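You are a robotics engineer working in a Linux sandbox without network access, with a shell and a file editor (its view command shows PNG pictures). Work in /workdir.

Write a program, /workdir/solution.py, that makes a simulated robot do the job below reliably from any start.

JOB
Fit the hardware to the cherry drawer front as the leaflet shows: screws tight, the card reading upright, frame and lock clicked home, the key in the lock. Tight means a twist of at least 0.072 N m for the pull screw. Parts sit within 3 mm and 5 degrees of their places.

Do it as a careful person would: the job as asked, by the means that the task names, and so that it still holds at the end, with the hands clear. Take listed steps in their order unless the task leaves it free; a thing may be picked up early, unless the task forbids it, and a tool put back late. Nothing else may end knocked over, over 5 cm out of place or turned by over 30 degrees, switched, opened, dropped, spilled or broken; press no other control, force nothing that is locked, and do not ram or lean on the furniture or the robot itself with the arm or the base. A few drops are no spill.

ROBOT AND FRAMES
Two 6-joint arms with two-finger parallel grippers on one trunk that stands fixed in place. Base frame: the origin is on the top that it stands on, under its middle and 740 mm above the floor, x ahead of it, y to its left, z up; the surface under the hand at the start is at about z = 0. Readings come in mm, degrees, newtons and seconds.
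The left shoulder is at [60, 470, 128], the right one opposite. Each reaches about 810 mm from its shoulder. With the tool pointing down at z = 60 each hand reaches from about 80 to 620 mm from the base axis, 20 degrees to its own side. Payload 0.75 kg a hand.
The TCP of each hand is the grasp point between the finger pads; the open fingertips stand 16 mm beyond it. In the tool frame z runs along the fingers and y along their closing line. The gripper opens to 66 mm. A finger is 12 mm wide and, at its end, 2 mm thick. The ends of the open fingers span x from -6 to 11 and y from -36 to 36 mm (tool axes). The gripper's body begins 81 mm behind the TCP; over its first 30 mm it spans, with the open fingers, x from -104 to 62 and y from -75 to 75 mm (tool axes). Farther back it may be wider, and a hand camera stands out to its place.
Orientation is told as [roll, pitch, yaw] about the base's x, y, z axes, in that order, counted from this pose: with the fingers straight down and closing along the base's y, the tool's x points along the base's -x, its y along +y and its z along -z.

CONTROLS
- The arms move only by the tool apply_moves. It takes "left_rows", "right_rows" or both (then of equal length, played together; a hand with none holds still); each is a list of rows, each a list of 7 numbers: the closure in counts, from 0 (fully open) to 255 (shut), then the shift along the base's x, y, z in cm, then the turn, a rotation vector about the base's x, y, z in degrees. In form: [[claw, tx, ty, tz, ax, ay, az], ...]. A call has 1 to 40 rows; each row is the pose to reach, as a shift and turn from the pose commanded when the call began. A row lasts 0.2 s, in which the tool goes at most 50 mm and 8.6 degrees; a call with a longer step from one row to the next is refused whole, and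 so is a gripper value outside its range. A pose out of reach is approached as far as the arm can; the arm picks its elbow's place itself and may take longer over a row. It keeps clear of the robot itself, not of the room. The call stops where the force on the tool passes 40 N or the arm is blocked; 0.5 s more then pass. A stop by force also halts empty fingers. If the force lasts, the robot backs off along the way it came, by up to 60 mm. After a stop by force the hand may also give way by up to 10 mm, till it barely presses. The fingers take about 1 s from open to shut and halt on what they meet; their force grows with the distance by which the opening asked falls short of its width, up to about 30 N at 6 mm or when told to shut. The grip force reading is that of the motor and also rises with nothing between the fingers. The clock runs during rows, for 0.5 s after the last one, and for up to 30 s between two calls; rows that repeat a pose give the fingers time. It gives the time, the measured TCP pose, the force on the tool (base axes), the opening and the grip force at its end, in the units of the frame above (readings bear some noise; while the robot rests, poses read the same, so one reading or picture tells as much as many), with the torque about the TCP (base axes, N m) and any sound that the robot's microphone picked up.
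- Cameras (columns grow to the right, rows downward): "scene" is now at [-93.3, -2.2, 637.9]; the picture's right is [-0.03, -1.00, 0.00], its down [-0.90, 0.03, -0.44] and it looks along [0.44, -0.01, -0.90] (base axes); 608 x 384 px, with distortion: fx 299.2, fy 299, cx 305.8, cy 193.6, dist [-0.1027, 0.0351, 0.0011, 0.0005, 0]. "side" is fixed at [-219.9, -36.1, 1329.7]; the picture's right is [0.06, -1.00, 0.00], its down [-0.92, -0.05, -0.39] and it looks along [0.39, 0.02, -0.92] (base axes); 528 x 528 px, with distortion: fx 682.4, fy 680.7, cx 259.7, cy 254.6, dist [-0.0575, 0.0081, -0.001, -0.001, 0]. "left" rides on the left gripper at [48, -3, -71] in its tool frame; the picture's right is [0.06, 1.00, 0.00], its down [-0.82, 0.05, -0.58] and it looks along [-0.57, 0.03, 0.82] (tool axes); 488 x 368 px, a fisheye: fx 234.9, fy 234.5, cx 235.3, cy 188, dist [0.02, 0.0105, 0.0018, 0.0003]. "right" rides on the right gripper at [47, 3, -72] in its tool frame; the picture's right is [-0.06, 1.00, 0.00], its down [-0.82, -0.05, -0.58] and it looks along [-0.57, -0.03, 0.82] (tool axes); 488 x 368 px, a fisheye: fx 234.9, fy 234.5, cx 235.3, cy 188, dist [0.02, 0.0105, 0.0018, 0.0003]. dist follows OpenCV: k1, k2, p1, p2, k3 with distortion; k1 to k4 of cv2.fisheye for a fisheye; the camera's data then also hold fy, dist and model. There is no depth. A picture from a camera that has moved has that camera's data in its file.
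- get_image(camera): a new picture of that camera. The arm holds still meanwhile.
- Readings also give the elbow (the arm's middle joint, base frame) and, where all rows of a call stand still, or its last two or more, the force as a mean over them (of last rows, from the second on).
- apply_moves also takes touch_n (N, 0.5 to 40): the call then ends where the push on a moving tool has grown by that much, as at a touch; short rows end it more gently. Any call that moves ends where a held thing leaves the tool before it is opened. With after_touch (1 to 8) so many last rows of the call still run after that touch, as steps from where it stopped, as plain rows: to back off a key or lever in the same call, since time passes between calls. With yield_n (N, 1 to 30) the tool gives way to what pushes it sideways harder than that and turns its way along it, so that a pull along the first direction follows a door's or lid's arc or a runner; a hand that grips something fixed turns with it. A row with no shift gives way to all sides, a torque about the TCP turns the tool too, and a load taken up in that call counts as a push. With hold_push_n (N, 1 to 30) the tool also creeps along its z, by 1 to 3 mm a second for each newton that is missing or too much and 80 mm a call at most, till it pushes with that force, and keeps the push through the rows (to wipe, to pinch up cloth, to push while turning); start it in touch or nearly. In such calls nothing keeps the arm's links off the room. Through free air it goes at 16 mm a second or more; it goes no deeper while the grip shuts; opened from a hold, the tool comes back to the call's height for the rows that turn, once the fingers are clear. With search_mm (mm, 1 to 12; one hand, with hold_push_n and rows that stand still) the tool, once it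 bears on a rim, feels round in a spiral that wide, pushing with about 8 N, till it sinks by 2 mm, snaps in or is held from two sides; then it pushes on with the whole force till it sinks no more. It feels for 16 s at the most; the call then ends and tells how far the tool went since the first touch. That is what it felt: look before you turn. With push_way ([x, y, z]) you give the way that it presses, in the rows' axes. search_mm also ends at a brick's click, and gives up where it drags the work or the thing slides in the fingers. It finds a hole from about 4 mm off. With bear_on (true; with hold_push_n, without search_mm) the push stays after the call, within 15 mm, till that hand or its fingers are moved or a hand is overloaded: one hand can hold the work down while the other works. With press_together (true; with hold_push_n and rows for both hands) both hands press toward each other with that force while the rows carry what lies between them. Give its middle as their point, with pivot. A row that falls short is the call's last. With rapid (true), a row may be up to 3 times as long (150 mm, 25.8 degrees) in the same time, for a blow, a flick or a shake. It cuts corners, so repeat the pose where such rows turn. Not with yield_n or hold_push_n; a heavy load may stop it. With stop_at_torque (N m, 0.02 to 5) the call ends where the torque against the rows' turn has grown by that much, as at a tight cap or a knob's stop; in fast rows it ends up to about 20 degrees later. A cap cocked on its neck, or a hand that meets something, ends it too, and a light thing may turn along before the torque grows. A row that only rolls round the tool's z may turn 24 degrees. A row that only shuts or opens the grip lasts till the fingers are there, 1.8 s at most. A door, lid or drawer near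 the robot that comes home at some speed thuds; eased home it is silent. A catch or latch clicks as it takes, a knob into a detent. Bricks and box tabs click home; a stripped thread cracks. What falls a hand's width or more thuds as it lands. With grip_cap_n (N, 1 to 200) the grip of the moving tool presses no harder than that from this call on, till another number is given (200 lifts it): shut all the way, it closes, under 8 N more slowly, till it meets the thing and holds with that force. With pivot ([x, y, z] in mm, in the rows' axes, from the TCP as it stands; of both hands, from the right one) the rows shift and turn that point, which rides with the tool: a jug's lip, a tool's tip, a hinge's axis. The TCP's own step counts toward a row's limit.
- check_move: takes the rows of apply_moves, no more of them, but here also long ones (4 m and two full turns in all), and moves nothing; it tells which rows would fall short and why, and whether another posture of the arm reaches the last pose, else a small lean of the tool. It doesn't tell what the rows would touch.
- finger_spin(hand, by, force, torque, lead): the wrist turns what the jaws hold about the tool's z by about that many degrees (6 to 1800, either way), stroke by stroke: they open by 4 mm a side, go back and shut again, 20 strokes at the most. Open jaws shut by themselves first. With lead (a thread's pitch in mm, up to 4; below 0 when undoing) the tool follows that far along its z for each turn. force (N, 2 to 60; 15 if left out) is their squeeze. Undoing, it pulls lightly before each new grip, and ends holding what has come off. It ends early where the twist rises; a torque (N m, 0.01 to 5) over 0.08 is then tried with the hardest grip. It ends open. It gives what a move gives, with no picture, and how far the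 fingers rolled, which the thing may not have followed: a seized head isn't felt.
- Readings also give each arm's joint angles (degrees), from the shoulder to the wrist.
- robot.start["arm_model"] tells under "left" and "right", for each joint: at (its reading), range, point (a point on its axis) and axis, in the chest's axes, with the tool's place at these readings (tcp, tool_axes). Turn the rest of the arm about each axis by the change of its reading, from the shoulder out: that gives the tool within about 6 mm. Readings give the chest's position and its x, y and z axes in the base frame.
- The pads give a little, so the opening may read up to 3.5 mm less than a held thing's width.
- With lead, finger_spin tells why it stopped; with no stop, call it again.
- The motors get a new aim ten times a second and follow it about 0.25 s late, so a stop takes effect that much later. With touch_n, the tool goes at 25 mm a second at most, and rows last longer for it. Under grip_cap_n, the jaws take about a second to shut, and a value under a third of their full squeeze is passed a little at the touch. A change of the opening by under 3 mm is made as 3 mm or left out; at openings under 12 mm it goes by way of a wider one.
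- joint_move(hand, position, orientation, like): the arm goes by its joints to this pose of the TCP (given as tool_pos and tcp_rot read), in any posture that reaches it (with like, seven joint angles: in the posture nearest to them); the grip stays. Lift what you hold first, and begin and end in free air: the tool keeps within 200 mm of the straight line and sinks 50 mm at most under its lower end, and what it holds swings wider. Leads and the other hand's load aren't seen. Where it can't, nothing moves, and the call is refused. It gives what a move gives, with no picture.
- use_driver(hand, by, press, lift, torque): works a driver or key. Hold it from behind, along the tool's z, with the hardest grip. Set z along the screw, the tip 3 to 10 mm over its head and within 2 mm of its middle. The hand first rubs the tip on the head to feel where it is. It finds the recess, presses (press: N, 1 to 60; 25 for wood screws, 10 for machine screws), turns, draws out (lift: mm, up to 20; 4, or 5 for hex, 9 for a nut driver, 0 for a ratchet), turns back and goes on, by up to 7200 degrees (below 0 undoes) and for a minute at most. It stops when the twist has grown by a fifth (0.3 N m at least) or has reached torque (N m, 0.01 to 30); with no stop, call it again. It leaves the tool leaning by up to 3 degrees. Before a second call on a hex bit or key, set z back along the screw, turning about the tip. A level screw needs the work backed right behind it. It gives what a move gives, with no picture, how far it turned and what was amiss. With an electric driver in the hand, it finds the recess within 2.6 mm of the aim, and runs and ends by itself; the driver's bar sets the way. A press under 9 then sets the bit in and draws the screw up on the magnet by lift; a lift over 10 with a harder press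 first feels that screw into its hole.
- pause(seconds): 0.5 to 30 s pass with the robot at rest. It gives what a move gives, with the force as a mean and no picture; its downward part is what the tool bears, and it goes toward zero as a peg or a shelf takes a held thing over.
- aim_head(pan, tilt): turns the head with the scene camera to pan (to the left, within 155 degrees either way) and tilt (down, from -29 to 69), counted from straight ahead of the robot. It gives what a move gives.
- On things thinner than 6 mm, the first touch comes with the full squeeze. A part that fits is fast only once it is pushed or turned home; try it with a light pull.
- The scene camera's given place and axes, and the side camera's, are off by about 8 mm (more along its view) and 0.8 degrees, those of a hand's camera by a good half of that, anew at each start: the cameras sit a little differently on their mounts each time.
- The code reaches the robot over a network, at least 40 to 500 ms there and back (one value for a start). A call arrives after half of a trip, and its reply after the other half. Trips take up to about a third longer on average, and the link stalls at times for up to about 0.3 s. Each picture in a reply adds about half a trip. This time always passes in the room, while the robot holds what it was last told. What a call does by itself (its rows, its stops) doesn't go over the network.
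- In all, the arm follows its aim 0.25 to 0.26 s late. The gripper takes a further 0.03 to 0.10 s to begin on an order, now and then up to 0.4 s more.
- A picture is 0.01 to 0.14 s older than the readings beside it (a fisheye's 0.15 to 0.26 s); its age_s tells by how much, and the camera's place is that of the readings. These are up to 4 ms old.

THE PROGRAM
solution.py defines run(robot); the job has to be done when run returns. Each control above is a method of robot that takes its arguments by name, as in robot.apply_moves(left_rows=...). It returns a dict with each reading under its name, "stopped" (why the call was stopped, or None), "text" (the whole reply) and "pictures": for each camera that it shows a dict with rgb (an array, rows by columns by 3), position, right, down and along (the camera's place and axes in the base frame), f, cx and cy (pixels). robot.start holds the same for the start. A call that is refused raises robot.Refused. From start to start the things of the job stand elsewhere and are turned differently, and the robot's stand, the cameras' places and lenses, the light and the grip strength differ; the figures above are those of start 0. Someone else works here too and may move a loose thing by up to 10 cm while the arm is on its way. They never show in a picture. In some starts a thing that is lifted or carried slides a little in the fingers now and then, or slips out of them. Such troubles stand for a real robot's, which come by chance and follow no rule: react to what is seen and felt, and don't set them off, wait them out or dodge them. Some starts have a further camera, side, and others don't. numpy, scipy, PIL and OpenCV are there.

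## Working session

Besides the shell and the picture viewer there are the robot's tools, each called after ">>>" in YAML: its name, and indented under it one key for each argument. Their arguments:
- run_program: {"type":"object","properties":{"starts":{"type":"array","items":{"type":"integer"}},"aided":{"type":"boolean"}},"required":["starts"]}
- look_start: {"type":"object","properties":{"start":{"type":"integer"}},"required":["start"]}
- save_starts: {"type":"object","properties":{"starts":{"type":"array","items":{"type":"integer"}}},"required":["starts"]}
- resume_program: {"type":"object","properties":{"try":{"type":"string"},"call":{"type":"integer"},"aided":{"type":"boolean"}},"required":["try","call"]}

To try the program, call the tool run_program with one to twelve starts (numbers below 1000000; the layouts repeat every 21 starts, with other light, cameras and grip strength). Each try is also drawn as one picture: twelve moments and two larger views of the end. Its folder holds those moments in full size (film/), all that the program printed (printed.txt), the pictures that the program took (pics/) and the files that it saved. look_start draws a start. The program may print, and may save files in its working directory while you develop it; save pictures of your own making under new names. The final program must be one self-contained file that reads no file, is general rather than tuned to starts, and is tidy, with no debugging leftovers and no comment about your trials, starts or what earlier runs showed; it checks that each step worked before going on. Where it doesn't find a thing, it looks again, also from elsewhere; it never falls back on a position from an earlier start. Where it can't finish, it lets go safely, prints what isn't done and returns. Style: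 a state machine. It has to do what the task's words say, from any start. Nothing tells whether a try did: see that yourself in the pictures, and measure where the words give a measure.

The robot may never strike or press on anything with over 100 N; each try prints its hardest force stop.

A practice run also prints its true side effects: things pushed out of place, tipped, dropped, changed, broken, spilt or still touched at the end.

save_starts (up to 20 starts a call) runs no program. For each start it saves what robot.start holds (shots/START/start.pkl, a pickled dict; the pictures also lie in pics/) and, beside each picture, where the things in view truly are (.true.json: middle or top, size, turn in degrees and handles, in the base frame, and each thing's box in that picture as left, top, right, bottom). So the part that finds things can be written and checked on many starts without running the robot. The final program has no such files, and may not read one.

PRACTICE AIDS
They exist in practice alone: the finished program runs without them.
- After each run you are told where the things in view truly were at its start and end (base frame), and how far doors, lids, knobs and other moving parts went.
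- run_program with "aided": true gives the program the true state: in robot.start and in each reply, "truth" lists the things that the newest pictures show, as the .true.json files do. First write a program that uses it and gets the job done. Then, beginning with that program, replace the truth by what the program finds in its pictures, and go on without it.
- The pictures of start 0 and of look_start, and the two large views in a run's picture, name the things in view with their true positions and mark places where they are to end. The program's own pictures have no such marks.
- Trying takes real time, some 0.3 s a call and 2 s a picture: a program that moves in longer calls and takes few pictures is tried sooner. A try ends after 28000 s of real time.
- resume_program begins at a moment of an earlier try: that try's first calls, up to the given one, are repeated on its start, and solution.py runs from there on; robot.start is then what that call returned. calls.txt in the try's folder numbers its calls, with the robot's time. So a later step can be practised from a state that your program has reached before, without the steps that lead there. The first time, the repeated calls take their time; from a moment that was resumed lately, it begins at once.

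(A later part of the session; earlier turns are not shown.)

```bash
cd /workdir && cat src/70_job.py
```

```text
# ---------------------------------------------------------------- the job

ROUGH = (20, 20, 12, 3, 3, 4)       # how far off a thing's pose may be at a hand's first look
NEAR = (4, 4, 3, .6, .6, 1)         # and after the hand has come closer
LEVEL = (20, 20, 4, .2, .2, 4)      # and where too little of it shows to tell its tilt
FINGERTIPS = box((-4.8, 4.8), (0,), (TIP,))
LEANS = sorted(box(spaced(4, 2), spaced(4, 2), (0,)), key=norm)     # how a camera may be tilted from its readings
CARRY = 66                          # things are carried with their lowest point this high
TUCKS = 8                           # tries to tuck a flat part in before it is taken up again
PATIENCE = 7                        # troubles that are put up with in one step
TIGHT, WRIST_FRICTION = .072, .1    # N m: the twist that a screw has to bear, and what the reading may add to it


class Missing(Trouble):
    """A thing is not where it was last seen."""

    def __init__(self, name):
        super().__init__(f'the {name} is not where it was')
        self.name = name


class Astray(Trouble):
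    """A part shows on the front, but not quite at its place."""


class Job:
    """The state machine. Each state is a method that returns the name of the next one."""

    def __init__(self, robot):
        self.robot = robot
        self.left, self.right = Arm(robot, 'left'), Arm(robot, 'right')
        self.done = []          # steps of the leaflet that are done
        self.name = None        # the present step
        self.grasped = None     # pose of the held thing in tool axes as the fingers closed
        self.held = None        # and at the newest look; None for an empty hand
        self.loose = None       # pose of the present part if it is neither on its stand nor in the hand
        self.touches = 0        # how often it has been tucked in or pressed since it was last held
        self.troubles = []      # those of the present step, each with the state that it came up in
        self.slack = [SCREW_X, -SCREW_X]        # where screws stand that are not tight yet
        self.docked = None      # pose of the screwdriver in its stand

    @property
    def part(self):
        return PARTS[self.name]

    @property
    def arm(self):
        """The arm on the side where the present part is kept."""
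        return self.left if self.name in PARTS and self.part.stand == 'board' else self.right

    @property
    def places(self):
        return self.arm.places

    @property
    def screw(self):
        return self.slack[-1]

    # ---- getting about

    def clearance(self, T):
        """The gap between the working hand at T and the two screwdrivers in their stand."""
        local = apply(inv(T) @ self.right.places['driver'], UPRIGHTS[:, :3])
        return min((norm(local - np.clip(local, *corners), axis=1) - UPRIGHTS[:, 3]).min()
                   for corners in hand_boxes(max(66 - CLAW_STEP * self.arm.claw, self.arm.width)))

    def travel(self, arm, goal):
        """Take a hand to a pose, by a detour if the straight way leads near the screwdrivers."""
        start = arm.T
        need = min(25, self.clearance(start), self.clearance(goal)) - 2

        def cost(stops):
            poses = [T for A, B in zip([start] + stops, stops) for T in arm.stretch(A, B, 60)]
            return (sum(norm(B[:3, 3] - A[:3, 3]) for A, B in zip([start] + stops, stops))
                    + 100 * max(need - min(map(self.clearance, poses)), 0)
                    + 20 * max(max(max(10 - arm.spare(T), 150 - arm.reach(T), 0) for T in poses[:-1]), 0))

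        routes = [[goal]]
        if cost([goal]) > norm(goal[:3, 3] - start[:3, 3]) + 1:
            for x, y, z in box(spaced(140, 70), spaced(140, 70), (0,)).tolist() + [(0, 0, 170)]:
                routes += [[shift(x, y, z) @ start, goal], [shift(x, y, z) @ goal, goal]]
        arm.go(*min(routes, key=cost), step=45)

    def park(self, *arms):
        """Raise these hands and swing them aside, out of the head camera's view."""
        for arm in arms:
            side = np.sign(arm.shoulder[1])
            home = hand_down(240, 470 * side, 285, 0)
            if norm(arm.T[:3, 3] - home[:3, 3]) > 30:
                up = shift(y=80 * (arm is self.left and self.name == 'tightening'), z=max(110 - arm.T[2, 3], 0)) @ arm.T
                y = max(up[1, 3], 280) if arm is self.left else min(up[1, 3], -130)
                arm.go(up, hand_down(min(up[0, 3], 250), y, 270, heading(arm.T)), home, step=48)

    # ---- looking

    def survey(self, *names):
        """Find these things with the head camera."""
        self.park(self.right, self.left)
        missing = list(names)
        for pan, tilt in ((0, 60), (-25, 55), (25, 55)):
            self.robot.aim_head(pan=pan, tilt=tilt)
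            view = View(self.robot.get_image(camera='scene')['pictures']['scene'])
            maps = colour_maps(view, mat_tint(view))
            for name in list(missing):
                if name in self.places:
                    yaws = heading(self.places[name]) + spaced(60, 5)
                else:
                    yaws = spaced(85, 5) - 45 if name == 'front' else spaced(180, 5)
                T, _ = spot(view, maps, LOOKS[name], yaws=yaws)
                x, y = T[:2, 3]
                T, score = spot(view, maps, LOOKS[name], (x - 220, x + 220, y - 220, y + 220), 2.5,
                                heading(T) + spaced(4, 1))
                if score > .4:
                    self.left.places[name] = self.right.places[name] = T
                    missing.remove(name)
            if not missing:
                return
        raise Trouble('could not find: ' + ', '.join(missing))

    def locate(self, arm, name, model, wide=False, view=None, spread=None):
        """Measure a thing's pose with a hand's camera, starting from where it was last seen."""
        view, last, fits = view or arm.look(), arm.places[name], []
        if wide:
            view.T = arm.tilt(arm.leans.get(name, arm.lean) @ arm.lean.T) @ view.T
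        else:
            starts = last, search([(view, model[::2])], last, spaced(9, 1.5), spaced(9, 1.5), blur=2)
            T, match = best(fit([(view, model)], T, spread or NEAR) for T in starts)
            fits.append((T, match + .08 * (match > .55)))
        for lean in LEANS[:1] if spread is LEVEL else LEANS:
            if fits and max(match for _, match in fits) > .74:
                break
            T = turned(rotation(lean), view.T[:3, 3]) @ last
            T = search([(view, model[::2])], T, spaced(45, 3), spaced(45, 3), yaws=spaced(12, 2))
            fits.append(fit([(view, model)], T, spread or ROUGH, (10, 7, 5, 3, 2, 1.5)))
        T, match = best(fits)
        if match < .55:
            raise Missing(name)
        fix = arm.level(T)
        view.T, arm.places[name], arm.leans[name] = fix @ view.T, fix @ T, arm.lean
        note('lean', rotvec(arm.lean))
        return arm.places[name]

    def target(self):
        """Where the present part belongs, in the base frame."""
        return self.places['front'] @ self.part.home

    def offset(self, T):
        """The shift and turn of the present part, standing at T, from its place."""
        off = inv(self.target()) @ T
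        return np.r_[off[:3, 3], rotvec(off[:3, :3])]

    def near(self):
        """Whether the loose part lies about at its place."""
        off = self.offset(self.loose)
        return norm(off[:3]) < 12 and abs(off[5]) < max(self.part.turn, 12)

    def snapped(self):
        """Whether the present part has been heard to click home."""
        return self.name in SNAP_SPAN and 'snap' in self.arm.sounds

    def gripping(self):
        """Whether the fingers stand as wide as the thing that they should hold."""
        return -3.6 < self.arm.width - (self.part.width if self.name in PARTS else DRIVER_WIDTH) < 2

    def feel(self):
        """Measure how the part sits in the hand, where it may have slid down. Returns the picture, with it left out."""
        arm, part, view = self.arm, self.part, self.arm.look()
        if not self.gripping():
            raise Trouble(f'the {self.name} has slipped out of the fingers')
        # Close over the keyhole, the key's blade cannot be told from it.
        if self.name != 'key' or norm(self.offset(arm.T @ self.held)[:3]) > part.entry + 12:
            last = arm.T @ self.grasped @ shift(z=(inv(self.grasped) @ self.held)[2, 3])
            pads = (*apply(inv(self.grasped), (0, 0, TIP - 5))[:2], part.body[:, 2].max() - 5.5)
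            # The pull's round bar can roll between the pads.
            rolls, sway = (spaced(4, 4), .7) if self.name == 'pull' else ((0,), 1.5)
            fits = [fit([(view, part.shank)], last @ shift(z=z) @ turned(rotation((roll, 0, 0)), pads),
                        (.4, sway, 3, *part.swivel), pivot=pads) for z in (0, -4, -8) for roll in rolls]
            T, match = max(fits, key=lambda found: found[1] - .015 * norm(found[0][:3, 3] - last[:3, 3]))
            if match > .5:
                self.held = inv(arm.T) @ T
            note('held', (inv(self.grasped) @ self.held)[:3, 3], rotvec((inv(self.grasped) @ self.held)[:3, :3]), match)
        view.hide(arm.T @ self.held, part.body, 2)
        arm.point = apply(self.held, (0, 0, part.body[:, 2].min()))
        return view

    def sight(self, wide=False):
        """Look at the held part and the front. Returns the part's shift and turn from its place."""
        view = self.feel()
        self.locate(self.arm, 'front', front_edges(self.done), wide, view)
        if self.part.hole is not None:
            T, match = fit([(view, self.part.hole)], self.target(), (.6, .6, .01, .01, .01, .01), (3, 2, 1.5))
            self.places['front'] = T @ inv(self.part.home)
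        note('   off', self.offset(self.arm.T @ self.held))
        return self.offset(self.arm.T @ self.held)

    def look_past(self, view):
        """Measure the front's pose round the part that lies on it."""
        clear = view.hidden.copy()
        for T in (self.target(), self.loose):
            view.hide(T, self.part.body, 6)
        self.locate(self.arm, 'front', front_edges(self.done), view=view)
        view.hidden = clear

    def inspect(self):
        """Look at the part where it lies on the front. Returns its shift and turn from its place."""
        part, view = self.part, self.arm.look()
        self.look_past(view)
        last = self.target() @ planar(*self.offset(self.loose)[[0, 1, 5]] * (1, 1, part.turn < 90))
        starts = self.target(), self.loose, search([(view, part.edges)], last, spaced(8, 1), spaced(8, 1), blur=1.5)
        spread = (2, 2, .4 if self.name == 'ring' else 2, .4, .4, 2)
        T, match = best(fit([(view, part.edges)], T, spread) for T in starts)
        note('   lies', self.offset(T), match)
        if match < .45:
            raise Trouble(f'the {self.name} is not at its place')
        self.loose = T
        return self.offset(T)

    def feel_driver(self):
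        """Measure how the screwdriver sits in the hand. Returns the picture, with it left out."""
        arm, view = self.right, self.right.picture()
        if not self.gripping():
            raise Trouble('the screwdriver has slipped out of the fingers')
        pairs, pads = [(view, DRIVER_FACE)], apply(inv(self.held), (0, 0, 0))
        T = search(pairs, arm.T @ self.held, spaced(5, 1), spaced(5, 1), blur=2)
        T, _ = fit(pairs, T, (2, 2, .3, 1, 1, 2), (8, 5, 3, 2, 1.5), pads)
        pairs.append((view, DRIVER_CROSS))
        starts = T, search(pairs, T, spaced(1, .5), spaced(1, .5), spaced(9, .5) - 5, blur=2)
        T, match = best(fit(pairs, T, (2, 2, 2, 1, 1, 2), pivot=pads) for T in starts)
        if match < .55:
            raise Trouble('the right camera does not show the screwdriver clearly')
        self.held = inv(arm.T) @ T
        arm.point = self.held[:3, 3]
        note('driver', arm.point, match)
        for body in DRIVER_BODIES:
            view.hide(T, body, 1)
        return arm.look(view)

    def watch(self, azimuth=None):
        """A picture of the bit from between the left fingers, with its pose counted from the front."""
        arm = self.left
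        if azimuth is not None:
            goal = arm.places['front'] @ planar(self.screw, PULL_ROW, azimuth - 90) @ grasp(-87, 46, 0, 28)
            arm.go(*([shift(y=70, z=70) @ goal, goal] if norm(arm.miss(goal)) > 250 else [goal]))
        view = arm.look()
        front = self.locate(arm, 'front', front_edges(self.done), azimuth is not None, view)
        view.T = inv(front) @ view.T
        return view

    def gauge(self, *views):
        """Find the bit in such pictures, and from that where the front lies for the right arm.
        Two pictures settle it; a single one only trims it. Returns the bit's tip in the front's frame."""
        driver = self.right.T @ self.held
        T = inv(self.places['front']) @ driver
        toward = [(inv(T) @ view.T)[:2, 3] for view in views]
        pairs = [(view, moved(planar(0, 0, math.degrees(math.atan2(-y, -x))), DRIVER_BIT))
                 for view, (x, y) in zip(views, toward)]
        if len(views) > 1:
            T = search(pairs, T, spaced(8, 1), spaced(8, 1), spaced(8, 2), blur=1.2)
        spread = (3, 3, 3, 1.5, 1.5, .01) if len(views) > 1 else (.3, .3, .3, .3, .3, .01)
        T, match = fit(pairs, T, spread, (3, 2, 1.5))
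        if match < .5:
            raise Trouble('the left camera does not show the bit')
        self.places['front'] = self.right.level(driver @ inv(T)) @ driver @ inv(T)
        note('bit', T[:3, 3], np.degrees(T[:2, 2]))
        return T[:3, 3]

    # ---- states

    def prepare(self):
        for arm in (self.right, self.left):
            arm.bend()
            self.park(arm)
            arm.calibrate()
        return 'turn_front'

    def turn_front(self):
        """Swing the front round on the mat till both arms reach the places that they serve."""
        self.left.places, self.right.places = {}, {}
        self.survey(*LOOKS)
        surveyed, fronts = dict(self.places), {}
        for arm, yaw in ((self.left, 0), (self.right, 180)):
            x, y = PUSH_POINTS[arm.side]
            arm.claw = 0
            arm.go(hand_down(240, np.sign(y) * 230, 240, yaw),
                   arm.vantage(apply(surveyed['front'], (x * .8, y * .3, TOP)), yaw, 140), step=48)
            fronts[arm] = self.locate(arm, 'front', front_edges(), wide=True)
            arm.claw = 255
            beside = hand_down(*apply(fronts[arm], (x, y + np.sign(y) * 16, 7 + TIP)), yaw)
            arm.go(shift(z=45) @ beside)
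            arm.settle(shift(z=45) @ beside, 2, 2)
            arm.go(beside, step=20)
        middle = np.mean([T[:3, 3] for T in fronts.values()], 0)
        correction = shift(*(middle - surveyed['front'][:3, 3])[:2])
        surveyed = {name: correction @ T for name, T in surveyed.items()}
        states = plan_turn(surveyed, self.left, self.right)
        aims = {}
        for arm, front in fronts.items():
< truncated lines 300-445 >
...part.flat else 'insert'

    def align(self, height, within=.3):
        """Bring the held part this high over its place, looking after every correction."""
        arm = self.arm
        for _ in range(8):
            arm.settle(self.over_home(height), .8 * within, .8, 3, lean=2)
            off = self.sight()
            tip = (inv(self.target()) @ arm.T @ [*arm.point, 1])[:2]
            if abs(off[5]) > self.part.turn or norm(off[3:5]) > 1.5:
                arm.go(self.over_home(height + 4), step=12)
                self.sight()
            elif abs(tip).max() < within and abs(off[2] - height) < 1.2:
                return

    def lowest(self):
        """How high the part is over its place when the fingertips come down to the rim of its opening."""
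        tips = apply(inv(self.held), FINGERTIPS)
        return self.part.body[:, 2].min() + self.part.entry - tips[:, 2].min()

    def lay(self):
        """Hold a flat part over its recess, with the fingertips just clear of the rim."""
        self.align(max(self.part.entry, self.lowest()) + 1)
        return 'let_go'

    def lower(self, height):
        """Lower the held part from this height over its place till it is in or sticks. Returns its new height."""
        last, floor = np.inf, max(self.lowest() + .5, -1)
        while floor + 1.7 < height < last - 1:
            self.arm.nudge(self.arm.miss(self.over_home(max(height - 4.5, floor))))
            last, height = height, self.sight()[2]
        return height

    def insert(self):
        """Feed a part into its hole, as far as it goes freely."""
        arm, part = self.arm, self.part
        for _ in range(5):
            self.align(part.entry + 2)
            height = self.lower(part.entry + 2)
            for turn in (2.5, -2.5):
                # The lock's flats can catch on the hole under the ring.
                if self.name == 'lock' and height > part.entry / 2:
                    arm.go(self.target() @ planar(0, 0, turn, height - 1.5) @ inv(self.held))
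                    height = self.lower(self.sight()[2])
            if height < part.entry / 2:
                return 'let_go'
            if self.name != 'lock':
                # It stands on the rim, which tells how far it is from the camera.
                ray = part.shank[:, :3].mean(0) - apply(inv(self.held), arm.eye[:3, 3])
                self.grasped = self.held = self.held @ shift(*ray * np.clip(part.entry - height, -3, 3) / ray[2])
            arm.nudge((0, 0, 15 if self.name == 'key' else 5 + 4 * (self.name == 'lock')))
            self.sight()
        raise Trouble(f'the {self.name} does not go into its hole')

    def let_go(self):
        arm = self.arm
        arm.grip(self.part.width + 8, grip_cap_n=200)
        self.loose, self.held, arm.point = arm.T @ self.held, None, np.zeros(3)
        arm.nudge((0, 0, 10))
        arm.go(shift(z=20) @ arm.T)
        return 'check'

    def overhang(self):
        """Where the flat part stands out most beyond its place: how far, the point of its edge, and the way out."""
        off, half = self.offset(self.loose), self.part.body[:, :2].max(0)
        yaw = off[5] * (self.part.turn < 90)
        corners = apply(planar(*off[:2], yaw), box(*np.outer(half, (-1, 1)), (0,)))[:, :2]
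        corner, axis = np.unravel_index((abs(corners) - half).argmax(), corners.shape)
        signs, way = np.sign(corners[corner]), np.eye(2)[axis]
        edge = apply(planar(*off[:2], yaw), (*signs * half * np.maximum(way, min(abs(yaw) / 3, .7)), 0))[:2]
        return abs(corners[corner, axis]) - half[axis], edge, way * signs

    def check(self):
        """See how the part lies, and have it tucked in, pressed or taken up again if need be."""
        if self.snapped():
            return 'move_on'
        part, off = self.part, self.inspect()
        if part.flat and self.touches < TUCKS:
            limit = .3 if self.touches < 2 and part.entry > 1 else 1
            if self.overhang()[0] > limit or self.name == 'card' and off[2] > 1:
                return 'tuck'
        if norm(off[:2]) > part.slack or off[2] > part.slack + 2 or abs(off[5]) > max(3 * part.turn, 2):
            raise Astray(f'the {self.name} lies beside its place')
        return 'press' if self.name in SNAP_SPAN and (off[2] > .9 or not self.touches) else 'move_on'

    def move_on(self):
        self.done.append(self.name)
        self.arm.rise(CARRY + TIP - self.arm.T[2, 3])
        return 'choose'

    def tuck(self):
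        """Skim the shut fingertips over the rim where the flat part overhangs it most, so that it drops in."""
        arm, (_, edge, way) = self.arm, self.overhang()
        start = edge + way * (7.8, 5)
        stroke = 3 + edge @ way - self.part.body[:, :2].max(0) @ abs(way) + min(self.part.entry, 1)
        yaw = 180 * round(heading(inv(self.target()) @ arm.T) / 180)

        def tips(height):
            return self.target() @ shift(*start) @ grasp(0, self.part.entry + height, yaw)

        arm.claw, arm.point = 255, np.array([0, 0, TIP])
        arm.go(tips(22), tips(10), step=20)
        self.look_past(arm.look())
        arm.settle(tips(3), .6)
        arm.settle(tips(.7), .8, .4, 4)
        note('tuck', way, (inv(self.target()) @ arm.T @ [*arm.point, 1])[:3])
        arm.nudge(-self.target()[:3, :2] @ way * stroke)
        note('tuck', stroke, (inv(self.target()) @ arm.T @ [*arm.point, 1])[:3])
        self.touches += 1
        arm.nudge((0, 0, 6))
        return 'stand_off'

    def stand_off(self):
        """Go back to where the part shows clear between the open fingers."""
        self.arm.aim_claw(self.part.width + 8)
        self.arm.go(self.target() @ shift(z=32) @ inv(self.grasped), step=20)
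        return 'check'

    def press(self):
        """Press the part down with the fingertips till it snaps home."""
        arm, top = self.arm, self.part.body[:, 2].max()
        arm.aim_claw(SNAP_SPAN[self.name])
        arm.point = np.array([0, 0, TIP])
        arm.go(self.target() @ grasp(0, top + self.offset(self.loose)[2] + 10))
        top += self.inspect()[2]
        arm.settle(self.target() @ grasp(0, top + 2), .4)
        self.touches += 1
        for force in (1, 6, 11, 16):
            arm.push(arm.miss(self.target() @ grasp(0, top - 2)), force)
            if self.snapped():
                break
        arm.push((0, 0, 3), 0)
        arm.go(shift(z=30) @ arm.T)
        if not self.snapped():
            raise Trouble(f'the {self.name} was not heard to snap home')
        return 'move_on'

    def fetch_driver(self):
        """Take the electric screwdriver from behind and draw it out of its stand."""
        arm, stand, cap = self.right, self.places['driver'], moved(DRIVER_REST, DRIVER_CAP)
        arm.claw, arm.point = 0, np.zeros(3)
        self.park(arm)
        arm.go(arm.vantage(apply(stand, (10, 0, 226)), heading(stand) + 90, 65), step=48)
        view = arm.look()
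        stand = self.locate(arm, 'driver', STANDS['driver'], True, view, (20, 20, 12, 1, 1, 4))
        x, y = (inv(stand) @ search([(view, cap)], stand, spaced(24, 1), spaced(24, 1), blur=1.2))[:2, 3]
        self.places['driver'] = stand @ turned(rotation(np.degrees((-y, x, 0)) / 156), (0, 0, 70))
        model = np.vstack([STANDS['driver'], cap])
        T = self.locate(arm, 'driver', model, view=view, spread=ROUGH) @ DRIVER_REST
        for height in (85, 40):
            arm.settle(shift(z=height) @ T @ DRIVER_GRASP, 1.5, 2)
            view = arm.look()
            T = self.locate(arm, 'driver', model, view=view) @ DRIVER_REST
            T = search([(view, DRIVER_CAP)], T, spaced(4, 1), spaced(4, 1), yaws=spaced(14, 2), blur=1.5)
            T, match = fit([(view, DRIVER_CAP)], T, (3, 3, 1, .1, .1, 2))
            if match < .6:
                raise Trouble('the screwdriver is not in its stand')
        arm.settle(T @ DRIVER_GRASP, 1, 2)
        arm.grip(0, grip_cap_n=200)
        if not self.gripping():
            raise Trouble('the fingers missed the screwdriver')
        self.held, self.docked, arm.load = inv(arm.T) @ T, DRIVER_REST, DRIVER_WEIGHT
        stand = self.locate(arm, 'driver', STANDS['driver'], view=self.feel_driver(), spread=LEVEL)
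        self.docked = inv(stand) @ arm.T @ self.held
        note('docked', self.docked[:3, 3], np.degrees(self.docked[:2, 2]))
        arm.go(shift(z=84) @ arm.T, step=20)
        return 'aim_bit'

    def bit_at(self, height):
        """The right hand's pose that has the bit's tip over the next screw, this high above the table."""
        return self.places['front'] @ shift(self.screw, PULL_ROW, height) @ inv(self.held)

    def aim_bit(self):
        """Bring the bit just over the screw's head, watched by the left hand's camera."""
        arm = self.right
        self.left.claw, self.left.point = 0, np.zeros(3)
        arm.go(self.bit_at(82), step=18)
        self.locate(arm, 'front', front_edges(self.done), True, self.feel_driver())
        arm.go(self.bit_at(50), step=20)
        self.feel_driver()
        self.gauge(self.watch(28), self.watch(-28))
        arm.go(self.bit_at(42), step=12)
        for _ in range(5):
            arm.settle(self.bit_at(SEATED + 5.5), .3, 1, 4, lean=3)
            if norm(self.gauge(self.watch())[:2] - (self.screw, PULL_ROW)) < .55:
                break
        return 'drive'

    def drive(self):
        """Press the bit into the screw; the driver runs by itself till its clutch clicks."""
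        arm, seat = self.right, self.bit_at(SEATED)
        arm.sounds, sunk, twists = '', [], []
        for above in (1.5, -1):
            arm.nudge(arm.miss(shift(z=above) @ seat))
            twists.append(arm.reply['right_moment'][2])
        while 'click' not in arm.sounds and (len(sunk) < 3 or sunk[-3] + .4 < sunk[-1] < 9):
            arm.push((*arm.miss(seat)[:2], -1.5), 5)
            sunk.append(arm.miss(seat)[2])
            twists.append(arm.reply['right_moment'][2])
        height = self.gauge(self.watch())[2]
        note('sunk', np.array(sunk), arm.sounds, np.array(twists))
        arm.push((0, 0, 2), 0)
        arm.nudge((0, 0, 10))
        arm.go(self.bit_at(76), step=15)
        if 'click' not in arm.sounds or abs(height - DRIVEN) > 2.5:
            raise Trouble('the screw did not run in')
        if max(twists) < TIGHT + WRIST_FRICTION:
            raise Trouble('the screw was not felt to tighten')
        self.slack.pop()
        return 'aim_bit' if self.slack else 'return_driver'

    def return_driver(self):
        """Put the screwdriver back into its stand."""
        arm = self.right

        def docked(height):
            return self.places['driver'] @ shift(z=height) @ self.docked @ inv(self.held)

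        self.park(self.left)
        self.feel_driver()
        arm.go(shift(z=15) @ arm.T, docked(92))
        self.locate(arm, 'driver', STANDS['driver'], True, self.feel_driver(), LEVEL)
        for height in (76, 70, 55):
            arm.settle(docked(height), .8, 1.5, 4, lean=1.5)
            self.locate(arm, 'driver', STANDS['driver'], view=self.feel_driver(), spread=LEVEL)
            note('dock', arm.miss(docked(height)))
        arm.go(docked(2), step=15)
        arm.settle(docked(0), 1.5, 1.5, 1, lean=3)
        # Still pressed to the bottom of its hole, it would run and swing round as the fingers open.
        arm.push((0, 0, 1), 0)
        note('dock', arm.miss(docked(0)))
        arm.grip(66)
        self.held, arm.load, arm.point = None, 0, np.zeros(3)
        arm.go(shift(z=110) @ arm.T, step=25)
        if not self.slack:
            self.done.append(self.name)
        return 'choose'

    def withdraw(self):
        """Lift the working hand clear. If it has lost what it held, note where, and open it."""
        arm, before = self.arm, self.arm.T
        if self.held is None:
            arm.grip(min(arm.width + 10, 66), grip_cap_n=200)
        top = 256 if self.held is not None else 274
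        arm.rise(top - arm.T[2, 3] if self.name == 'tightening' else min(30, 130 - arm.T[2, 3]))
        if self.held is not None and not self.gripping():
            self.loose, self.held, arm.load = before @ self.held, None, 0
            arm.grip(66, grip_cap_n=200)

    def recover(self):
        """After a trouble: get clear, then take the step up again from a fresh look."""
        state, trouble = self.troubles[-1]
        if self.name is None:
            for arm in (self.left, self.right):
                arm.rise(120 - arm.T[2, 3])
            return 'prepare' if state == 'prepare' else 'turn_front'
        if self.snapped() and self.name not in self.done:
            return 'move_on' if self.held is None else 'let_go'
        self.withdraw()
        if isinstance(trouble, Missing) and (trouble.name != 'driver' or self.held is None):
            self.survey(trouble.name)
        if self.name in self.done:
            return 'choose'
        if self.name == 'tightening':
            self.park(self.left)
            if self.held is None:
                return 'fetch_driver' if self.slack else 'choose'
            return 'aim_bit' if self.slack else 'return_driver'
        if self.held is not None:
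            return 'carry'
        # One look can mislead, so a part is taken up again only when a second check has failed.
        if self.loose is None or state == 'check' and [s for s, _ in self.troubles].count('check') % 2 == 0:
            return 'take'
        lost = state in ('check', 'take') and not isinstance(trouble, Astray)
        return 'seek' if lost or not self.near() else 'stand_off'

    def give_up(self):
        """Put down what the hand holds."""
        arm = self.arm
        self.withdraw()
        if self.held is not None and self.name == 'tightening':
            self.return_driver()
        elif self.held is not None:
            low = shift(z=-apply(arm.T, arm.point)[2]) @ arm.T
            play({arm: arm.aims(arm.stretch(arm.T, low, 10))}, touch_n=15)
            self.held = None
            self.withdraw()
        return 'finish'

    def finish(self):
        """Take the hands away."""
        self.park(self.right, self.left)
        return 'end'

    def run(self, state='prepare'):
        while state != 'end':
            try:
                state = self.step(state)
            except (Trouble, self.robot.Refused) as trouble:
                print(f'Trouble in {state}: {trouble}')
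                self.troubles.append((state, trouble))
                if state == 'finish':
                    state = 'end'
                elif len(self.troubles) <= PATIENCE:
                    state = 'recover'
                else:
                    state = 'give_up' if len(self.troubles) <= PATIENCE + 3 else 'finish'
        left = [name for name in STEPS if name not in self.done]
        print('Not done: ' + ', '.join(left) if left else 'All the hardware is fitted.')

    def step(self, state):
        return getattr(self, state)()


def run(robot):
    Job(robot).run()
```

```bash
cd /workdir && sed -n 298,448p src/70_job.py
```

```text
        aims = {}
        for arm, front in fronts.items():
            x, y = PUSH_POINTS[arm.side]
            path = [hand_down(*p + (front[:3, 3] - middle)[:2], arm.T[2, 3], heading(arm.T))
                    for p in on_front(states, (x, y - np.sign(y) * 4))]
            aims[arm] = arm.aims([blend(A, B, f) for A, B in zip([arm.T] + path, path) for f in (.5, 1)])
        if play(aims):
            raise Trouble('the front did not slide')
        for arm in fronts:
            arm.places = dict(surveyed, front=planar(*states[-1]))
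        backs = {arm: 12 * np.sign(PUSH_POINTS[arm.side][1]) * self.places['front'][:3, 1] for arm in fronts}
        play({arm: arm.aims([shift(*back[:2], z) @ arm.T for z in (0, 5, 20, 45, 70, 85)])
              for arm, back in backs.items()})
        self.park(self.right)
        return 'choose'

    def choose(self):
        """Go on with the leaflet's next step."""
        self.loose, self.troubles = None, []
        for self.name in STEPS:
            if self.name not in self.done:
                other = self.right if self.arm is self.left else self.left
                if abs(other.T[1, 3]) < 300:
                    self.park(other)
                return 'take' if self.name in PARTS else 'fetch_driver'
        return 'finish'

    def pick_grasp(self, T):
        """The best of the part's grasps, if it stands at T, for the screwdrivers and the arm's joints."""
        arm, part = self.arm, self.part
        spins = range(0, 360, part.period if self.loose is not None or part.stand == 'screws' else 360)
        choices = [(planar(0, 0, spin), G, cost) for G, cost in part.grasps for spin in spins]

        def cost(choice):
            H = T @ choice[0] @ choice[1]
            gap = min(self.clearance(H), self.clearance(shift(z=50) @ H))
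            body = norm(apply(H, (0, 0, -80))[:2] - arm.shoulder)
            return (choice[2] + 3 * max(18 - gap, 0) - .05 * min(gap, 60) + max(abs(arm.spin(H)) - 130, 0)
                    + abs(arm.spin(H)) / 100 + 3 * max(185 - body, 0))

        ranked = [(spin, G) for spin, G, _ in sorted(choices, key=cost)
                  if self.loose is None or self.clearance(T @ spin @ G) > 0]
        if not ranked:
            raise Trouble(f'the {self.name} lies too close to the screwdrivers')
        inward = arm.shoulder - T[:2, 3]
        closer = shift(*5 * inward / norm(inward)) @ T
        spin, G = next(((spin, G) for spin, G in ranked[:10] if norm(inward) > 230 or arm.reaches(closer @ spin @ G)),
                       ranked[0])
        note('grasp gap', self.clearance(T @ spin @ G), 'spin', arm.spin(T @ spin @ G), G[:3, 3], rotvec(G[:3, :3] @ DOWN))
        return spin, G

    def find_part(self, spin, wide=False):
        """The part's pose, from a look at its stand or at where it has come to lie."""
        arm, part, view = self.arm, self.part, self.arm.look()
        pairs = [(view, moved(spin, part.edges))]
        if self.loose is None:
            T = self.locate(arm, part.stand, stand_edges(part.stand, self.done), wide, view) @ part.rest
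            return T if self.name == 'key' else fit(pairs, T, (2, 2, .2, .1, .1, 1))[0]
        span = spaced(24, 2) if wide else spaced(8, 1)
        starts = self.loose, search(pairs, self.loose, span, span, yaws=spaced(6, 3), blur=1.5)
        T, match = best(fit(pairs, T, part.lying) for T in starts)
        if match < .55:
            raise Trouble(f'the {self.name} is not where it lay')
        self.loose = T
        return T

    def seek(self):
        """Look round the place where the part was lost."""
        arm, part, lost = self.arm, self.part, self.loose
        arm.claw = 0
        for x, y, turn in ((0, 0, 45), (0, 0, 180), (110, 0, 180), (-110, 0, 180), (0, 110, 180), (0, -110, 180)):
            middle = planar(*lost[:2, 3] + (x, y), heading(lost), -part.body[:, 2].min())
            spots = [arm.vantage((*middle[:2, 3], 0), heading(arm.T) + yaw, height)
                     for height in (130, 190, 260) for yaw in (0, 90, -90, 180)]
            self.travel(arm, min(spots, key=lambda T: max(15 - self.clearance(T), abs(arm.spin(T)) - 140, 0)))
            view = arm.look()
            for name in set(self.done) & set(PARTS):
                view.hide(self.places['front'] @ PARTS[name].home, PARTS[name].body)
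            T, match = hunt(view, part.edges, middle, spaced(min(turn, part.period / 2), 5),
                            spaced(16 * part.long, 16), part.lying)
            note('hunt', T[:3, 3], heading(T), np.degrees(T[:2, 2]), match)
            if match > .6:
                self.loose = T
                return 'stand_off' if part.flat and self.touches < TUCKS and self.near() else 'take'
        raise Trouble(f'the {self.name} is nowhere to be seen')

    def take(self):
        """Pick the part up."""
        arm, part, G = self.arm, self.part, None
        arm.point, arm.sounds = np.zeros(3), ''
        arm.aim_claw(part.width + (18 if self.loose is None else 10))
        T = self.places[part.stand] @ part.rest if self.loose is None else self.loose
        for _ in range(2):
            last, (spin, G) = G, self.pick_grasp(T)
            if G is not last:
                self.travel(arm, shift(z=80) @ T @ spin @ G)
                T, turn = self.find_part(spin, wide=True), spin
        if self.loose is not None:
            # The open fingertips go no deeper than to touch what it lies on.
            tips = apply(G, FINGERTIPS)[:, 2].min()
            G = shift(z=max((-.7 if part.flat else .2) + 7 * abs((T @ turn)[2, 1]) - tips, 0)) @ G
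        for height in (40, 14):
            arm.go(T @ turn @ shift(z=height) @ G, step=25)
            T = self.find_part(turn)
        arm.settle(T @ turn @ shift(z=4) @ G, 1, 1.5)
        within = .5 if part.width < 10 else .8
        for _ in range(3):
            arm.settle(T @ turn @ G, within, .5, 7)
            T = self.find_part(turn)
            note('grasp', (inv(T @ turn @ G) @ arm.T)[:3, 3])
            if abs((inv(T @ turn @ G) @ arm.T)[1, 3]) < 1.5 * within:
                break
        self.grasped = inv(arm.T) @ T @ turn
        self.grasped[1, 3] -= apply(self.grasped, G[:3, 3])[1]
        arm.grip(0, grip_cap_n=CARD_GRIP if self.name == 'card' else 200)
        note('width', arm.width)
        if not self.gripping():
            raise Trouble(f'the fingers missed the {self.name}')
        self.held, self.touches = self.grasped, 0
        return 'lift'

    def lift(self):
        """Draw the part off its stand. A screw that jams in its light block is set down again."""
        arm, low = self.arm, self.arm.T
        for rise in (6, 12):
            arm.nudge((0, 0, rise))
        view = self.feel()
        if self.part.stand == 'screws' and self.loose is None:
            block = self.places['screws']
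            stayed, came = (fit([(view, STANDS['screws'])], T, NEAR) for T in (block, arm.T @ inv(low) @ block))
            if came[1] > max(stayed[1] + .15, .8):
                arm.go(low, step=10)
                self.held = None
                raise Trouble(f'the {self.name} is jammed in its block')
        arm.go(shift(z=CARRY - apply(arm.T, arm.point)[2]) @ arm.T)
        self.feel()
        return 'carry'

    def over_home(self, height):
        """The hand's pose that has the held part this high over its place."""
        return self.target() @ shift(z=height) @ inv(self.held)

    def carry(self):
        self.travel(self.arm, self.over_home(CARRY - TOP + self.part.entry))
        self.sight(wide=True)
        self.arm.go(self.over_home(self.part.entry + 17), step=25)
        self.sight()
        return 'lay' if self.part.flat else 'insert'

    def align(self, height, within=.3):
        """Bring the held part this high over its place, looking after every correction."""
```

```bash
cd /workdir && cat src/45_parts.py && cat src/10_geom.py && python3 dev/lg.py 78 start=97 | head -60
```

```text
def grasp(x, z, yaw=0, lean=0):
    """A hand pose with the fingertips at (x, 0, z), leaning toward its camera's side."""
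    return planar(x, 0, yaw, z) @ pose(rotation((0, -lean, 0)) @ DOWN) @ shift(z=-TIP)


def sides(profile, colour):
    """The outline of a round upright thing as seen from -x; the profile lists (r0, z0, r1, z1, points)."""
    return np.vstack([line(*((0, s * r0, z0), (0, s * r1, z1))[::-s], count, colour)
                      for r0, z0, r1, z1, count in profile for s in (-1, 1)])


def strip(x0, x1, half, z, colour, side=BOTH):
    """The two long edges of a level strip."""
    return np.vstack([line(*((x0, s * half, z), (x1, s * half, z))[::-s], 10, colour, side) for s in (-1, 1)])


def drum(*rings):
    """Corners of a round body with these (radius, height) rings."""
    return np.vstack([circle(0, 0, z, r, 12, ANY, span=(-15, 345))[:, :3] for r, z in rings])


@dataclass
class Part:
    """A piece of hardware. Its frame lies in the middle of the face that it rests on when fitted."""
    stand: str                  # what it is kept on
    rest: np.ndarray            # its pose there
    home: np.ndarray            # its pose on the front
    entry: float                # how far it goes into its hole or recess
    width: float                # between the fingertips
    grasps: list                # hand poses, each with what it costs
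    body: np.ndarray            # corners of its hull
    edges: np.ndarray           # what shows of it from above
    turn: float = .4            # how far it may be turned as it enters
    shank: np.ndarray = None    # what shows of it in the hand, if that differs
    hole: np.ndarray = None     # the opening in another part that it goes into, in its own frame
    swivel: tuple = (.7, .7, 2)     # how far it may turn in the fingers
    period: int = 180           # the least turn that leaves it the same
    slack: float = 2.5          # how far from its place it may seem to lie

    def __post_init__(self):
        self.shank = self.edges if self.shank is None else self.shank
        self.flat = self.entry < 3      # whether it just lies in a shallow recess
        self.long = self.body[:, 0].max() > 30      # whether its tilt shows in its edges
        self.lying = (4, 4, 5, 6, 4, 4) if self.long else (4, 4, 5, .5, .5, 4)      # how far off it may be if loose


def screw(side):
    return Part('screws', shift(0, 20 * side, 21), planar(SCREW_X * side, PULL_ROW, 90 + 90 * side, FOOT - 13), 13, 8.8,
                [(grasp(0, 11 + lean / 12, 0, lean), lean / 2) for lean in (10, 20, 30)],
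                drum((2.5, 0), (4.4, 18), (4.4, 22)),
                np.vstack([circle(0, 0, 21.2, 4.2, 24, NOT_BRASS, BOTH, (-115, 115)), circle(0, 0, 22, 2.7, 10, DARK)]),
                180,
                np.vstack([sides([(2.5, 1, 2.5, 10, 10)], STEEL), circle(0, 0, .3, 2.25, 10, BLUE, BOTH, (115, 245)),
                           circle(0, 0, 22, 2.65, 16, DARK)]),
                circle(0, 0, 13, 3.2, 28, DARK), (4, 4, .01), 15, 4)


LOCK_FACE = np.vstack([circle(0, 0, 0, 10.67, 28, ANY), rectangle(0, 0, 0, 7.45, 2.4, (6, 3), DARK)])
PARTS = {
    'plate': Part('board', shift(0, -26, 24), shift(0, PULL_ROW, TOP - .4), .4, 28, [(grasp(-16, -5), 0)],
                  box((-75, 75), (-14, 14), (0, 3)),
                  np.vstack([rectangle(0, 0, 3, 149.7, 27.8, (30, 8), ANY, INSIDE)]
                            + [circle(s * SCREW_X, 0, 3, 5.5, 14, ANY) for s in (-1, 1)])),
    'pull': Part('board', shift(0, 90, 16), shift(0, PULL_ROW, FOOT - 4), 6, 9.5, [(grasp(-8, 9), 0)],
                 box((-70, 70), (-9, 9), (-6, 36)),
                 np.vstack([circle(-SCREW_X, 0, 4, 3.4, 14, DARK), line((-69.8, 8.5, 4), (-69.8, -8.5, 4), 8, BRASS),
                            line((41.6, -2.5, 30), (41.6, 2.5, 30), 6, BRASS), strip(-69, -46, 8.85, 4, BRASS, INSIDE),
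                            strip(-32, -18, 5.35, 30.5, BRASS), strip(12, 34, 5.35, 30.5, BRASS)]),
                 swivel=(4, 1, 1)),
    'near screw': screw(-1),
    'far screw': screw(1),
    'card': Part('card', shift(z=30), shift(0, CARD_ROW, TOP - 2.5), 2.5, 38,
                 [(grasp(x, abs(lean) / 12 - 6, yaw, lean), max(-lean, 1.5 * lean) / 2 + abs(x) / 4)
                  for x in spaced(30, 10) for yaw in (0, 180) for lean in spaced(30, 10)],
                 box((-38, 38), (-19, 19), (0, 2)),
                 np.vstack([line((-38, -19, 2), (38, -19, 2), 20, BRIGHT, INSIDE),
                            line((38, 8.4, 2), (-38, 8.4, 2), 20, PALE),
                            line((38, -19, 2), (38, 8, 2), 10, BRIGHT, INSIDE),
                            line((-38, 8, 2), (-38, -19, 2), 10, BRIGHT, INSIDE)]), .3, period=360),
    'frame': Part('board', shift(0, 35, 16), shift(0, CARD_ROW, TOP), 7, 48, [(grasp(0, .8), 0)],
                  box((-52, 52), (-24, 24), (-7, 6)),
                  np.vstack([rectangle(0, 0, 5.4, 102.7, 47.4, (22, 12), ANY, INSIDE),
                             rectangle(0, 0, 5.4, 72, 32.4, (14, 8), ANY, OUTSIDE)])),
    'ring': Part('board', shift(0, -85, 24), shift(LOCK_X, CARD_ROW, TOP - 1.4), 1.4, 30, [(grasp(0, -4.5), 0)],
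                 drum((15, 0), (15, 4)),
                 np.vstack([circle(0, 0, 4, 14.95, 36, BRASS, INSIDE), circle(0, 0, 0, 14.95, 36, BRASS, OUTSIDE),
                            circle(0, 0, 4, 9.9, 24, NOT_BRASS, OUTSIDE)]),
                 180, period=15),
    'lock': Part('board', shift(-60, -85, 22), shift(LOCK_X, CARD_ROW, TOP + 2.6), 18, 24, [(grasp(0, -4), 0)],
                 drum((10, -18), (12.5, 0), (12.5, 6)),
                 moved(shift(z=6), LOCK_FACE), 1.5, swivel=(.7, .7, 12)),
    'key': Part('board', shift(60, -85, 3), shift(LOCK_X, CARD_ROW, TOP + 8.6 - 18), 18, 6, [(grasp(0, 25, 0, 20), 0)],
                np.vstack([box((-3.5, 3.5), (-1, 1), (0,)), box((-11, 11), (-3, 3), (30, 44))]),
                np.vstack([rectangle(0, 0, 43.2, 17.8, 5.9, (10, 5), DARK, INSIDE),
                           rectangle(0, 0, 24, 17.8, 5.9, (10, 5), DARK, OUTSIDE)]), 1.5,
                np.vstack([moved(shift(-3.5), sides([(1, 3, 1, 14, 8)], BRASS)),
                           line((-3.5, .5, 1.5), (-3.5, -.5, 1.5), 5, BRASS)]), moved(shift(z=18), LOCK_FACE)),
}
STEPS = ['plate', 'pull', 'near screw', 'far screw', 'tightening', 'card', 'frame', 'ring', 'lock', 'key']
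CARD_GRIP = 6       # newtons; a harder grip buckles it
SNAP_SPAN = {'frame': 38, 'lock': 9}        # opening of the fingers that press these parts home


def quartered(*parts):
    return np.vstack([moved(planar(0, 0, yaw), part) for yaw in (0, 90, 180, 270) for part in parts])


# The electric screwdriver's frame lies in the tip of its bit.
DRIVER_REST, DRIVER_GRASP = shift(z=6), pose(rotation((0, 0, 90)) @ DOWN, (0, 0, 164))
DRIVER_WIDTH, DRIVER_WEIGHT = 42, 3.4
DRIVER_CROSS = quartered(line((1.25, -1.25, 220), (5.25, -1.25, 220), 3, PALE),
                         line((5.25, -1.25, 220), (5.25, 1.25, 220), 2, PALE),
                         line((5.25, 1.25, 220), (1.25, 1.25, 220), 3, PALE))
DRIVER_CAP = np.vstack([DRIVER_CROSS, quartered(line((20.75, -16, 216.6), (20.75, 16, 216.6), 10, RED, INSIDE))])
DRIVER_FACE = np.vstack([line(*((s * 20, -19.6, z), (s * 20, -19.6, z + 55))[::s], 14, RED)
                         for s in (-1, 1) for z in (101, 156)]
                        + [line((x, -18.4, 98), (x + 7, -18.4, 98), 5, RED) for x in (-12, 5)])
DRIVER_BIT = sides([(1.2, 1.5, 3.1, 8, 6), (3.25, 10, 3.25, 45, 20), (3.25, 45, 3.25, 84, 10),
                    (7.5, 87.5, 14.5, 94.5, 8)], ANY)
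DRIVER_BODIES = box((-21, 21), (-21, 21), (86, 220)), box((-5, 5), (-32, 0), (96, 108))
SEATED, DRIVEN = FOOT + 6.3, FOOT + 1.2     # heights of the bit in a standing screw and in a tight one

# Balls (x, y, z, radius) that hold the two screwdrivers and the upper edges of their stand, in its frame.
UPRIGHTS = np.array([(0, 0, z, 26) for z in range(100, 225, 20)] + [(84, 0, z, 16) for z in range(110, 195, 20)]
                    + [(x, y, 62, 10) for x in np.linspace(-45, 129, 12) for y in (-27, 0, 27)])


def block_edges(x, w, h, z, counts):
    """A wooden block's outline: its top's far edges and its foot's near ones."""
    return np.vstack([rectangle(x, 0, z, w, h, counts, WARM, INSIDE), rectangle(x, 0, 0, w, h, counts, WARM, OUTSIDE)])


STANDS = {'board': rectangle(0, 0, 16, 190, 240, (26, 32), (.4, 0, -.6, 0), INSIDE),
          'screws': block_edges(0, 50, 80, 30, (14, 18)),
          'card': block_edges(0, 80, 60, 22, (14, 12)),
          'driver': block_edges(42, 190, 70, 70, (30, 12))}


def stand_edges(stand, gone=()):
    """A stand's outline and those of the parts that are still on it. The key leans in its hole, so it is left out."""
    found = [moved(part.rest, part.edges) for name, part in PARTS.items()
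             if part.stand == stand and name not in (*gone, 'key')]
    if stand == 'board' and 'plate' in gone:
        found.append(moved(PARTS['plate'].rest, rectangle(0, 0, 0, 100.4, 16.3, (20, 4), BRIGHT)))
    return np.vstack([STANDS[stand]] + found)
"""Fit the hardware to the cherry drawer front, in the leaflet's order.

The head camera finds the front and the stands, and both hands swing the front round till each arm reaches the
places that it serves. Each part is then picked up, measured in the hand, brought over its place under the hand's
camera, set in and checked. The electric screwdriver tightens the screws and goes back into its stand.

Poses are 4 x 4 matrices in mm, angles are in degrees.
"""
import math
from dataclasses import dataclass

import cv2
import numpy as np
from numpy.linalg import inv, norm

DOWN = np.diag([-1., 1., -1.])      # tool axes with the fingers straight down


# ---------------------------------------------------------------- geometry

def rotation(vec):
    """Rotation matrix of a rotation vector in degrees."""
    return cv2.Rodrigues(np.radians(np.asarray(vec, float)))[0]


def rotvec(R):
    """Rotation vector, in degrees, of a rotation matrix."""
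    axis = np.array([R[2, 1] - R[1, 2], R[0, 2] - R[2, 0], R[1, 0] - R[0, 1]]) / 2
    angle = math.atan2(norm(axis), (np.trace(R) - 1) / 2)
    return np.degrees(axis * angle / max(norm(axis), 1e-12))


def pose(R=np.eye(3), t=(0, 0, 0)):
    T = np.eye(4)
    T[:3, :3], T[:3, 3] = R, t
    return T


def shift(x=0., y=0., z=0.):
    return pose(t=(x, y, z))


def planar(x, y, yaw=0., z=0.):
    return pose(rotation((0, 0, yaw)), (x, y, z))


def hand_down(x, y, z, yaw):
    return pose(rotation((0, 0, yaw)) @ DOWN, (x, y, z))


def apply(T, points):
    return np.asarray(points, float) @ T[:3, :3].T + T[:3, 3]


def turned(R, point):
    """The move that turns by R about a point."""
    return pose(R, point - R @ point)


def heading(T):
    """Yaw of a thing lying flat, or of a hand pointing down."""
    return math.degrees(math.atan2(-T[0, 1], T[1, 1]))


def wrap(angle, period=360.):
    return (angle + period / 2) % period - period / 2


def blend(A, B, f):
    return pose(rotation(f * rotvec(B[:3, :3] @ A[:3, :3].T)) @ A[:3, :3], A[:3, 3] + f * (B[:3, 3] - A[:3, 3]))
##### /078_start97
=== prepare None @0 t=0.0
1 1.3 joint_move [('hand' 'right') ('position' [322.1428247709086 -93.14251141115719 228.0]) ('orientation' [-0.6 0.4 0.1]) ('like' [55.2 35.0 0.0 40.9 0.0 104.9 55.1])] r [324.3 -89.9 208.5] [-2.7 1.8 0.0] F[14.4 21.4 8.2] w65.9 g0.0
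 1:.95 2:.95=== turn_front None @11 t=17.3
 3:.85 4:.9124 60.7 mv [] l [159.4 52.5 23.6] [0.0 0.8 0.0] F[0.4 -1.6 -3.5] w0.0 g26.1 r [380.3 -84.1 28.2] [2.6 0.3 179.5] F[-6.3 -13.3 2.2] w0.0 g22.5
25 63.2 mv [] l [158.6 65.9 104.5] [0.4 1.2 0.2] F[-1.1 8.5 -6.9] w0.0 g25.3 r [383.2 -96.7 110.3] [2.1 0.0 178.8] F[1.7 1.6 -3.4] w0.0 g22.6
=== choose None @27 t=74.6
=== take plate @27 t=74.6
> grasp gap 450.5 spin -30.2 [-16. 0. 11.] [0. 0. 0.]
 5:.90 6:.94> grasp gap 457.4 spin -27.7 [-16. 0. 11.] [0. 0. 0.]
 7:.82 8:.82 9:.95 10:.79 11:.79 12:.94 13:.78 14:.78 15:.89> grasp [ 0.5 -0.2 0.4]
> width 27.2
=== lift plate @42 t=100.1
 16:.97 17:.97 18:.97 19:.97 20:.97 21:.59=== carry plate @47 t=107.5
 22:.98 23:.96 24:.73 25:.94> off [-9.6 10.2 47.0 0.0 -0.5 -3.4]
 26:.95 27:.95 28:.95 29:1.00 30:1.00> off [ 1.0 0.0 15.6 -0.3 0.3 -0.1]
=== lay plate @51 t=115.0
 31:.92 32:.91 33:.94 34:1.00 35:1.00> off [-0.7 0.1 6.3 0.2 -0.3 0.0]
 36:.89 37:.90 38:.90 39:1.00 40:1.00> off [-0.6 0.0 6.3 0.1 -0.2 0. ]
 41:.92 42:.92 43:.91 44:1.00 45:1.00> off [-0.5 -0.1 6.3 0.2 -0.3 -0.0]
 46:.90 47:.90 48:.68 49:1.00 50:1.00> off [-0.2 -0.1 6.3 0.1 -0.3 -0.0]
=== let_go plate @66 t=136.7
=== check plate @69 t=143.2
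 51:.98 52:.98 53:.93 54:.92 55:.93> lies [-0.1 1.4 -0.2 -0. -0.2 1.4] 0.9
=== tuck plate @70 t=143.2
 56:1.00 57:1.00> tuck [0. 1.] [35.6 21.4 1.0]
> tuck 5.7 [36.0 19.4 1.1]
=== stand_off plate @80 t=164.1
=== check plate @81 t=166.6
 58:.99 59:.99 60:.93 61:.93 62:.93> lies [-0.1 1.4 0.0 -0.0 -0.2 1.4] 0.9
=== tuck plate @82 t=166.6
 63:1.00 64:1.00> tuck [0. 1.] [34.8 21.1 1.1]
> tuck 5.7 [35.3 18.3 1.2]
=== stand_off plate @93 t=188.2
=== check plate @94 t=190.5
 65:.99 66:.99 67:.96 68:.96 69:.96> lies [-0.1 1.5 -0.1 0.0 -0.1 1.3] 0.9
=== tuck plate @95 t=190.5
 70:1.00 71:1.00> tuck [0. 1.] [33.6 20.1 1.4]
> tuck 5.7 [33.5 15.5 1.3]
=== stand_off plate @108 t=216.8
=== check plate @109 t=219.2
 72:.99 73:.99 74:.95 75:.95 76:.95> lies [-0.3 -0.3 -0.0 0. -0.2 0.0] 0.9
=== move_on plate @110 t=219.2
=== choose plate @111 t=221.7
=== take pull @111 t=221.7
> grasp gap 479.3 spin -44.2 [-8. 0. 25.] [0. 0. 0.]
 77:.83 78:.73> grasp gap 479.6 spin -44.1 [-8. 0. 25.] [0. 0. 0.]
 79:.75 80:.75 81:.65 82:.90 83:.90 84:.87 85:.76 86:.76 87:.82> grasp [-0.1 -0.0 0.6]
> width 7.1
=== lift pull @121 t=237.7
 88:.81 89:.88 90:.86 91:.83 92:.78 93:.79 94:.83 95:.76 96:.81 97:.89 98:.89 99:.89 100:.89 101:.89 102:.89 103:.85 104:.89 105:.90=== carry pull @126 t=245.2
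 106:.79 107:.77 108:.81 109:.78 110:.78 111:.78 112:.84 113:.82 114:.85 115:1.00> off [ 0.3 1.8 48.8 1.0 0.3 0.2]
129 252.9 mv [] l [281.8 -53.5 65.8] [1.0 0.3 9.3] F[-11.0 26.5 -7.0] w7.1 g32.8 stopped in row 5 (left hand): the force on the tool passed its limit at 40 N (the readings are from after the stop); the commanded pose is now the measured one ['stops so far: 1 t
> truth [282. -54. 66.] [('drawer pull' [286.0 -54.0 54.0] 10.0 1)]
> Trouble in carry: the left arm was stopped: stopped in row 5 (left hand): the force on the tool passed its limit at 40 N (the readings are from after the stop)
=== recover pull @129 t=252.9
130 255.1 mv [] l [282.3 -52.9 91.0] [1.5 0.3 9.4] F[-3.0 7.4 -4.4] w7.1 g33.4 ['stops so far: 1 the hardest at 40 N']
=== carry pull @130 t=255.1
131 256.5 mv [] l [281.6 -52.9 94.8] [0.9 0.2 9.3] F[-15.4 33.1 -8.8] w7.1 g32.9 stopped in row 4 (left hand): the force on the tool passed its limit at 40 N (the readings are from after the stop); the commanded pose is now the measured one ['stops so far: 2 t
> truth [282. -53. 95.] [('drawer pull' [285.0 -53.0 83.0] 10.0 1)]Traceback (most recent call last):
  File "/workdir/dev/lg.py", line 23, in <module>
    print(re.sub(r' +',' ',l.replace('apply_moves','mv').replace(', ',' ').replace('after call ','@'))[:int(a.get('w',260))])
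    ~~~~~^^^^^^^^^^^^^^^^^^^^^^^^^^^^^^^^^^^^^^^^^^^^^^^^^^^^^^^^^^^^^^^^^^^^^^^^^^^^^^^^^^^^^^^^^^^^^^^^^^^^^^^^^^^^^^^^^^^^
BrokenPipeError: [Errno 32] Broken pipe
```

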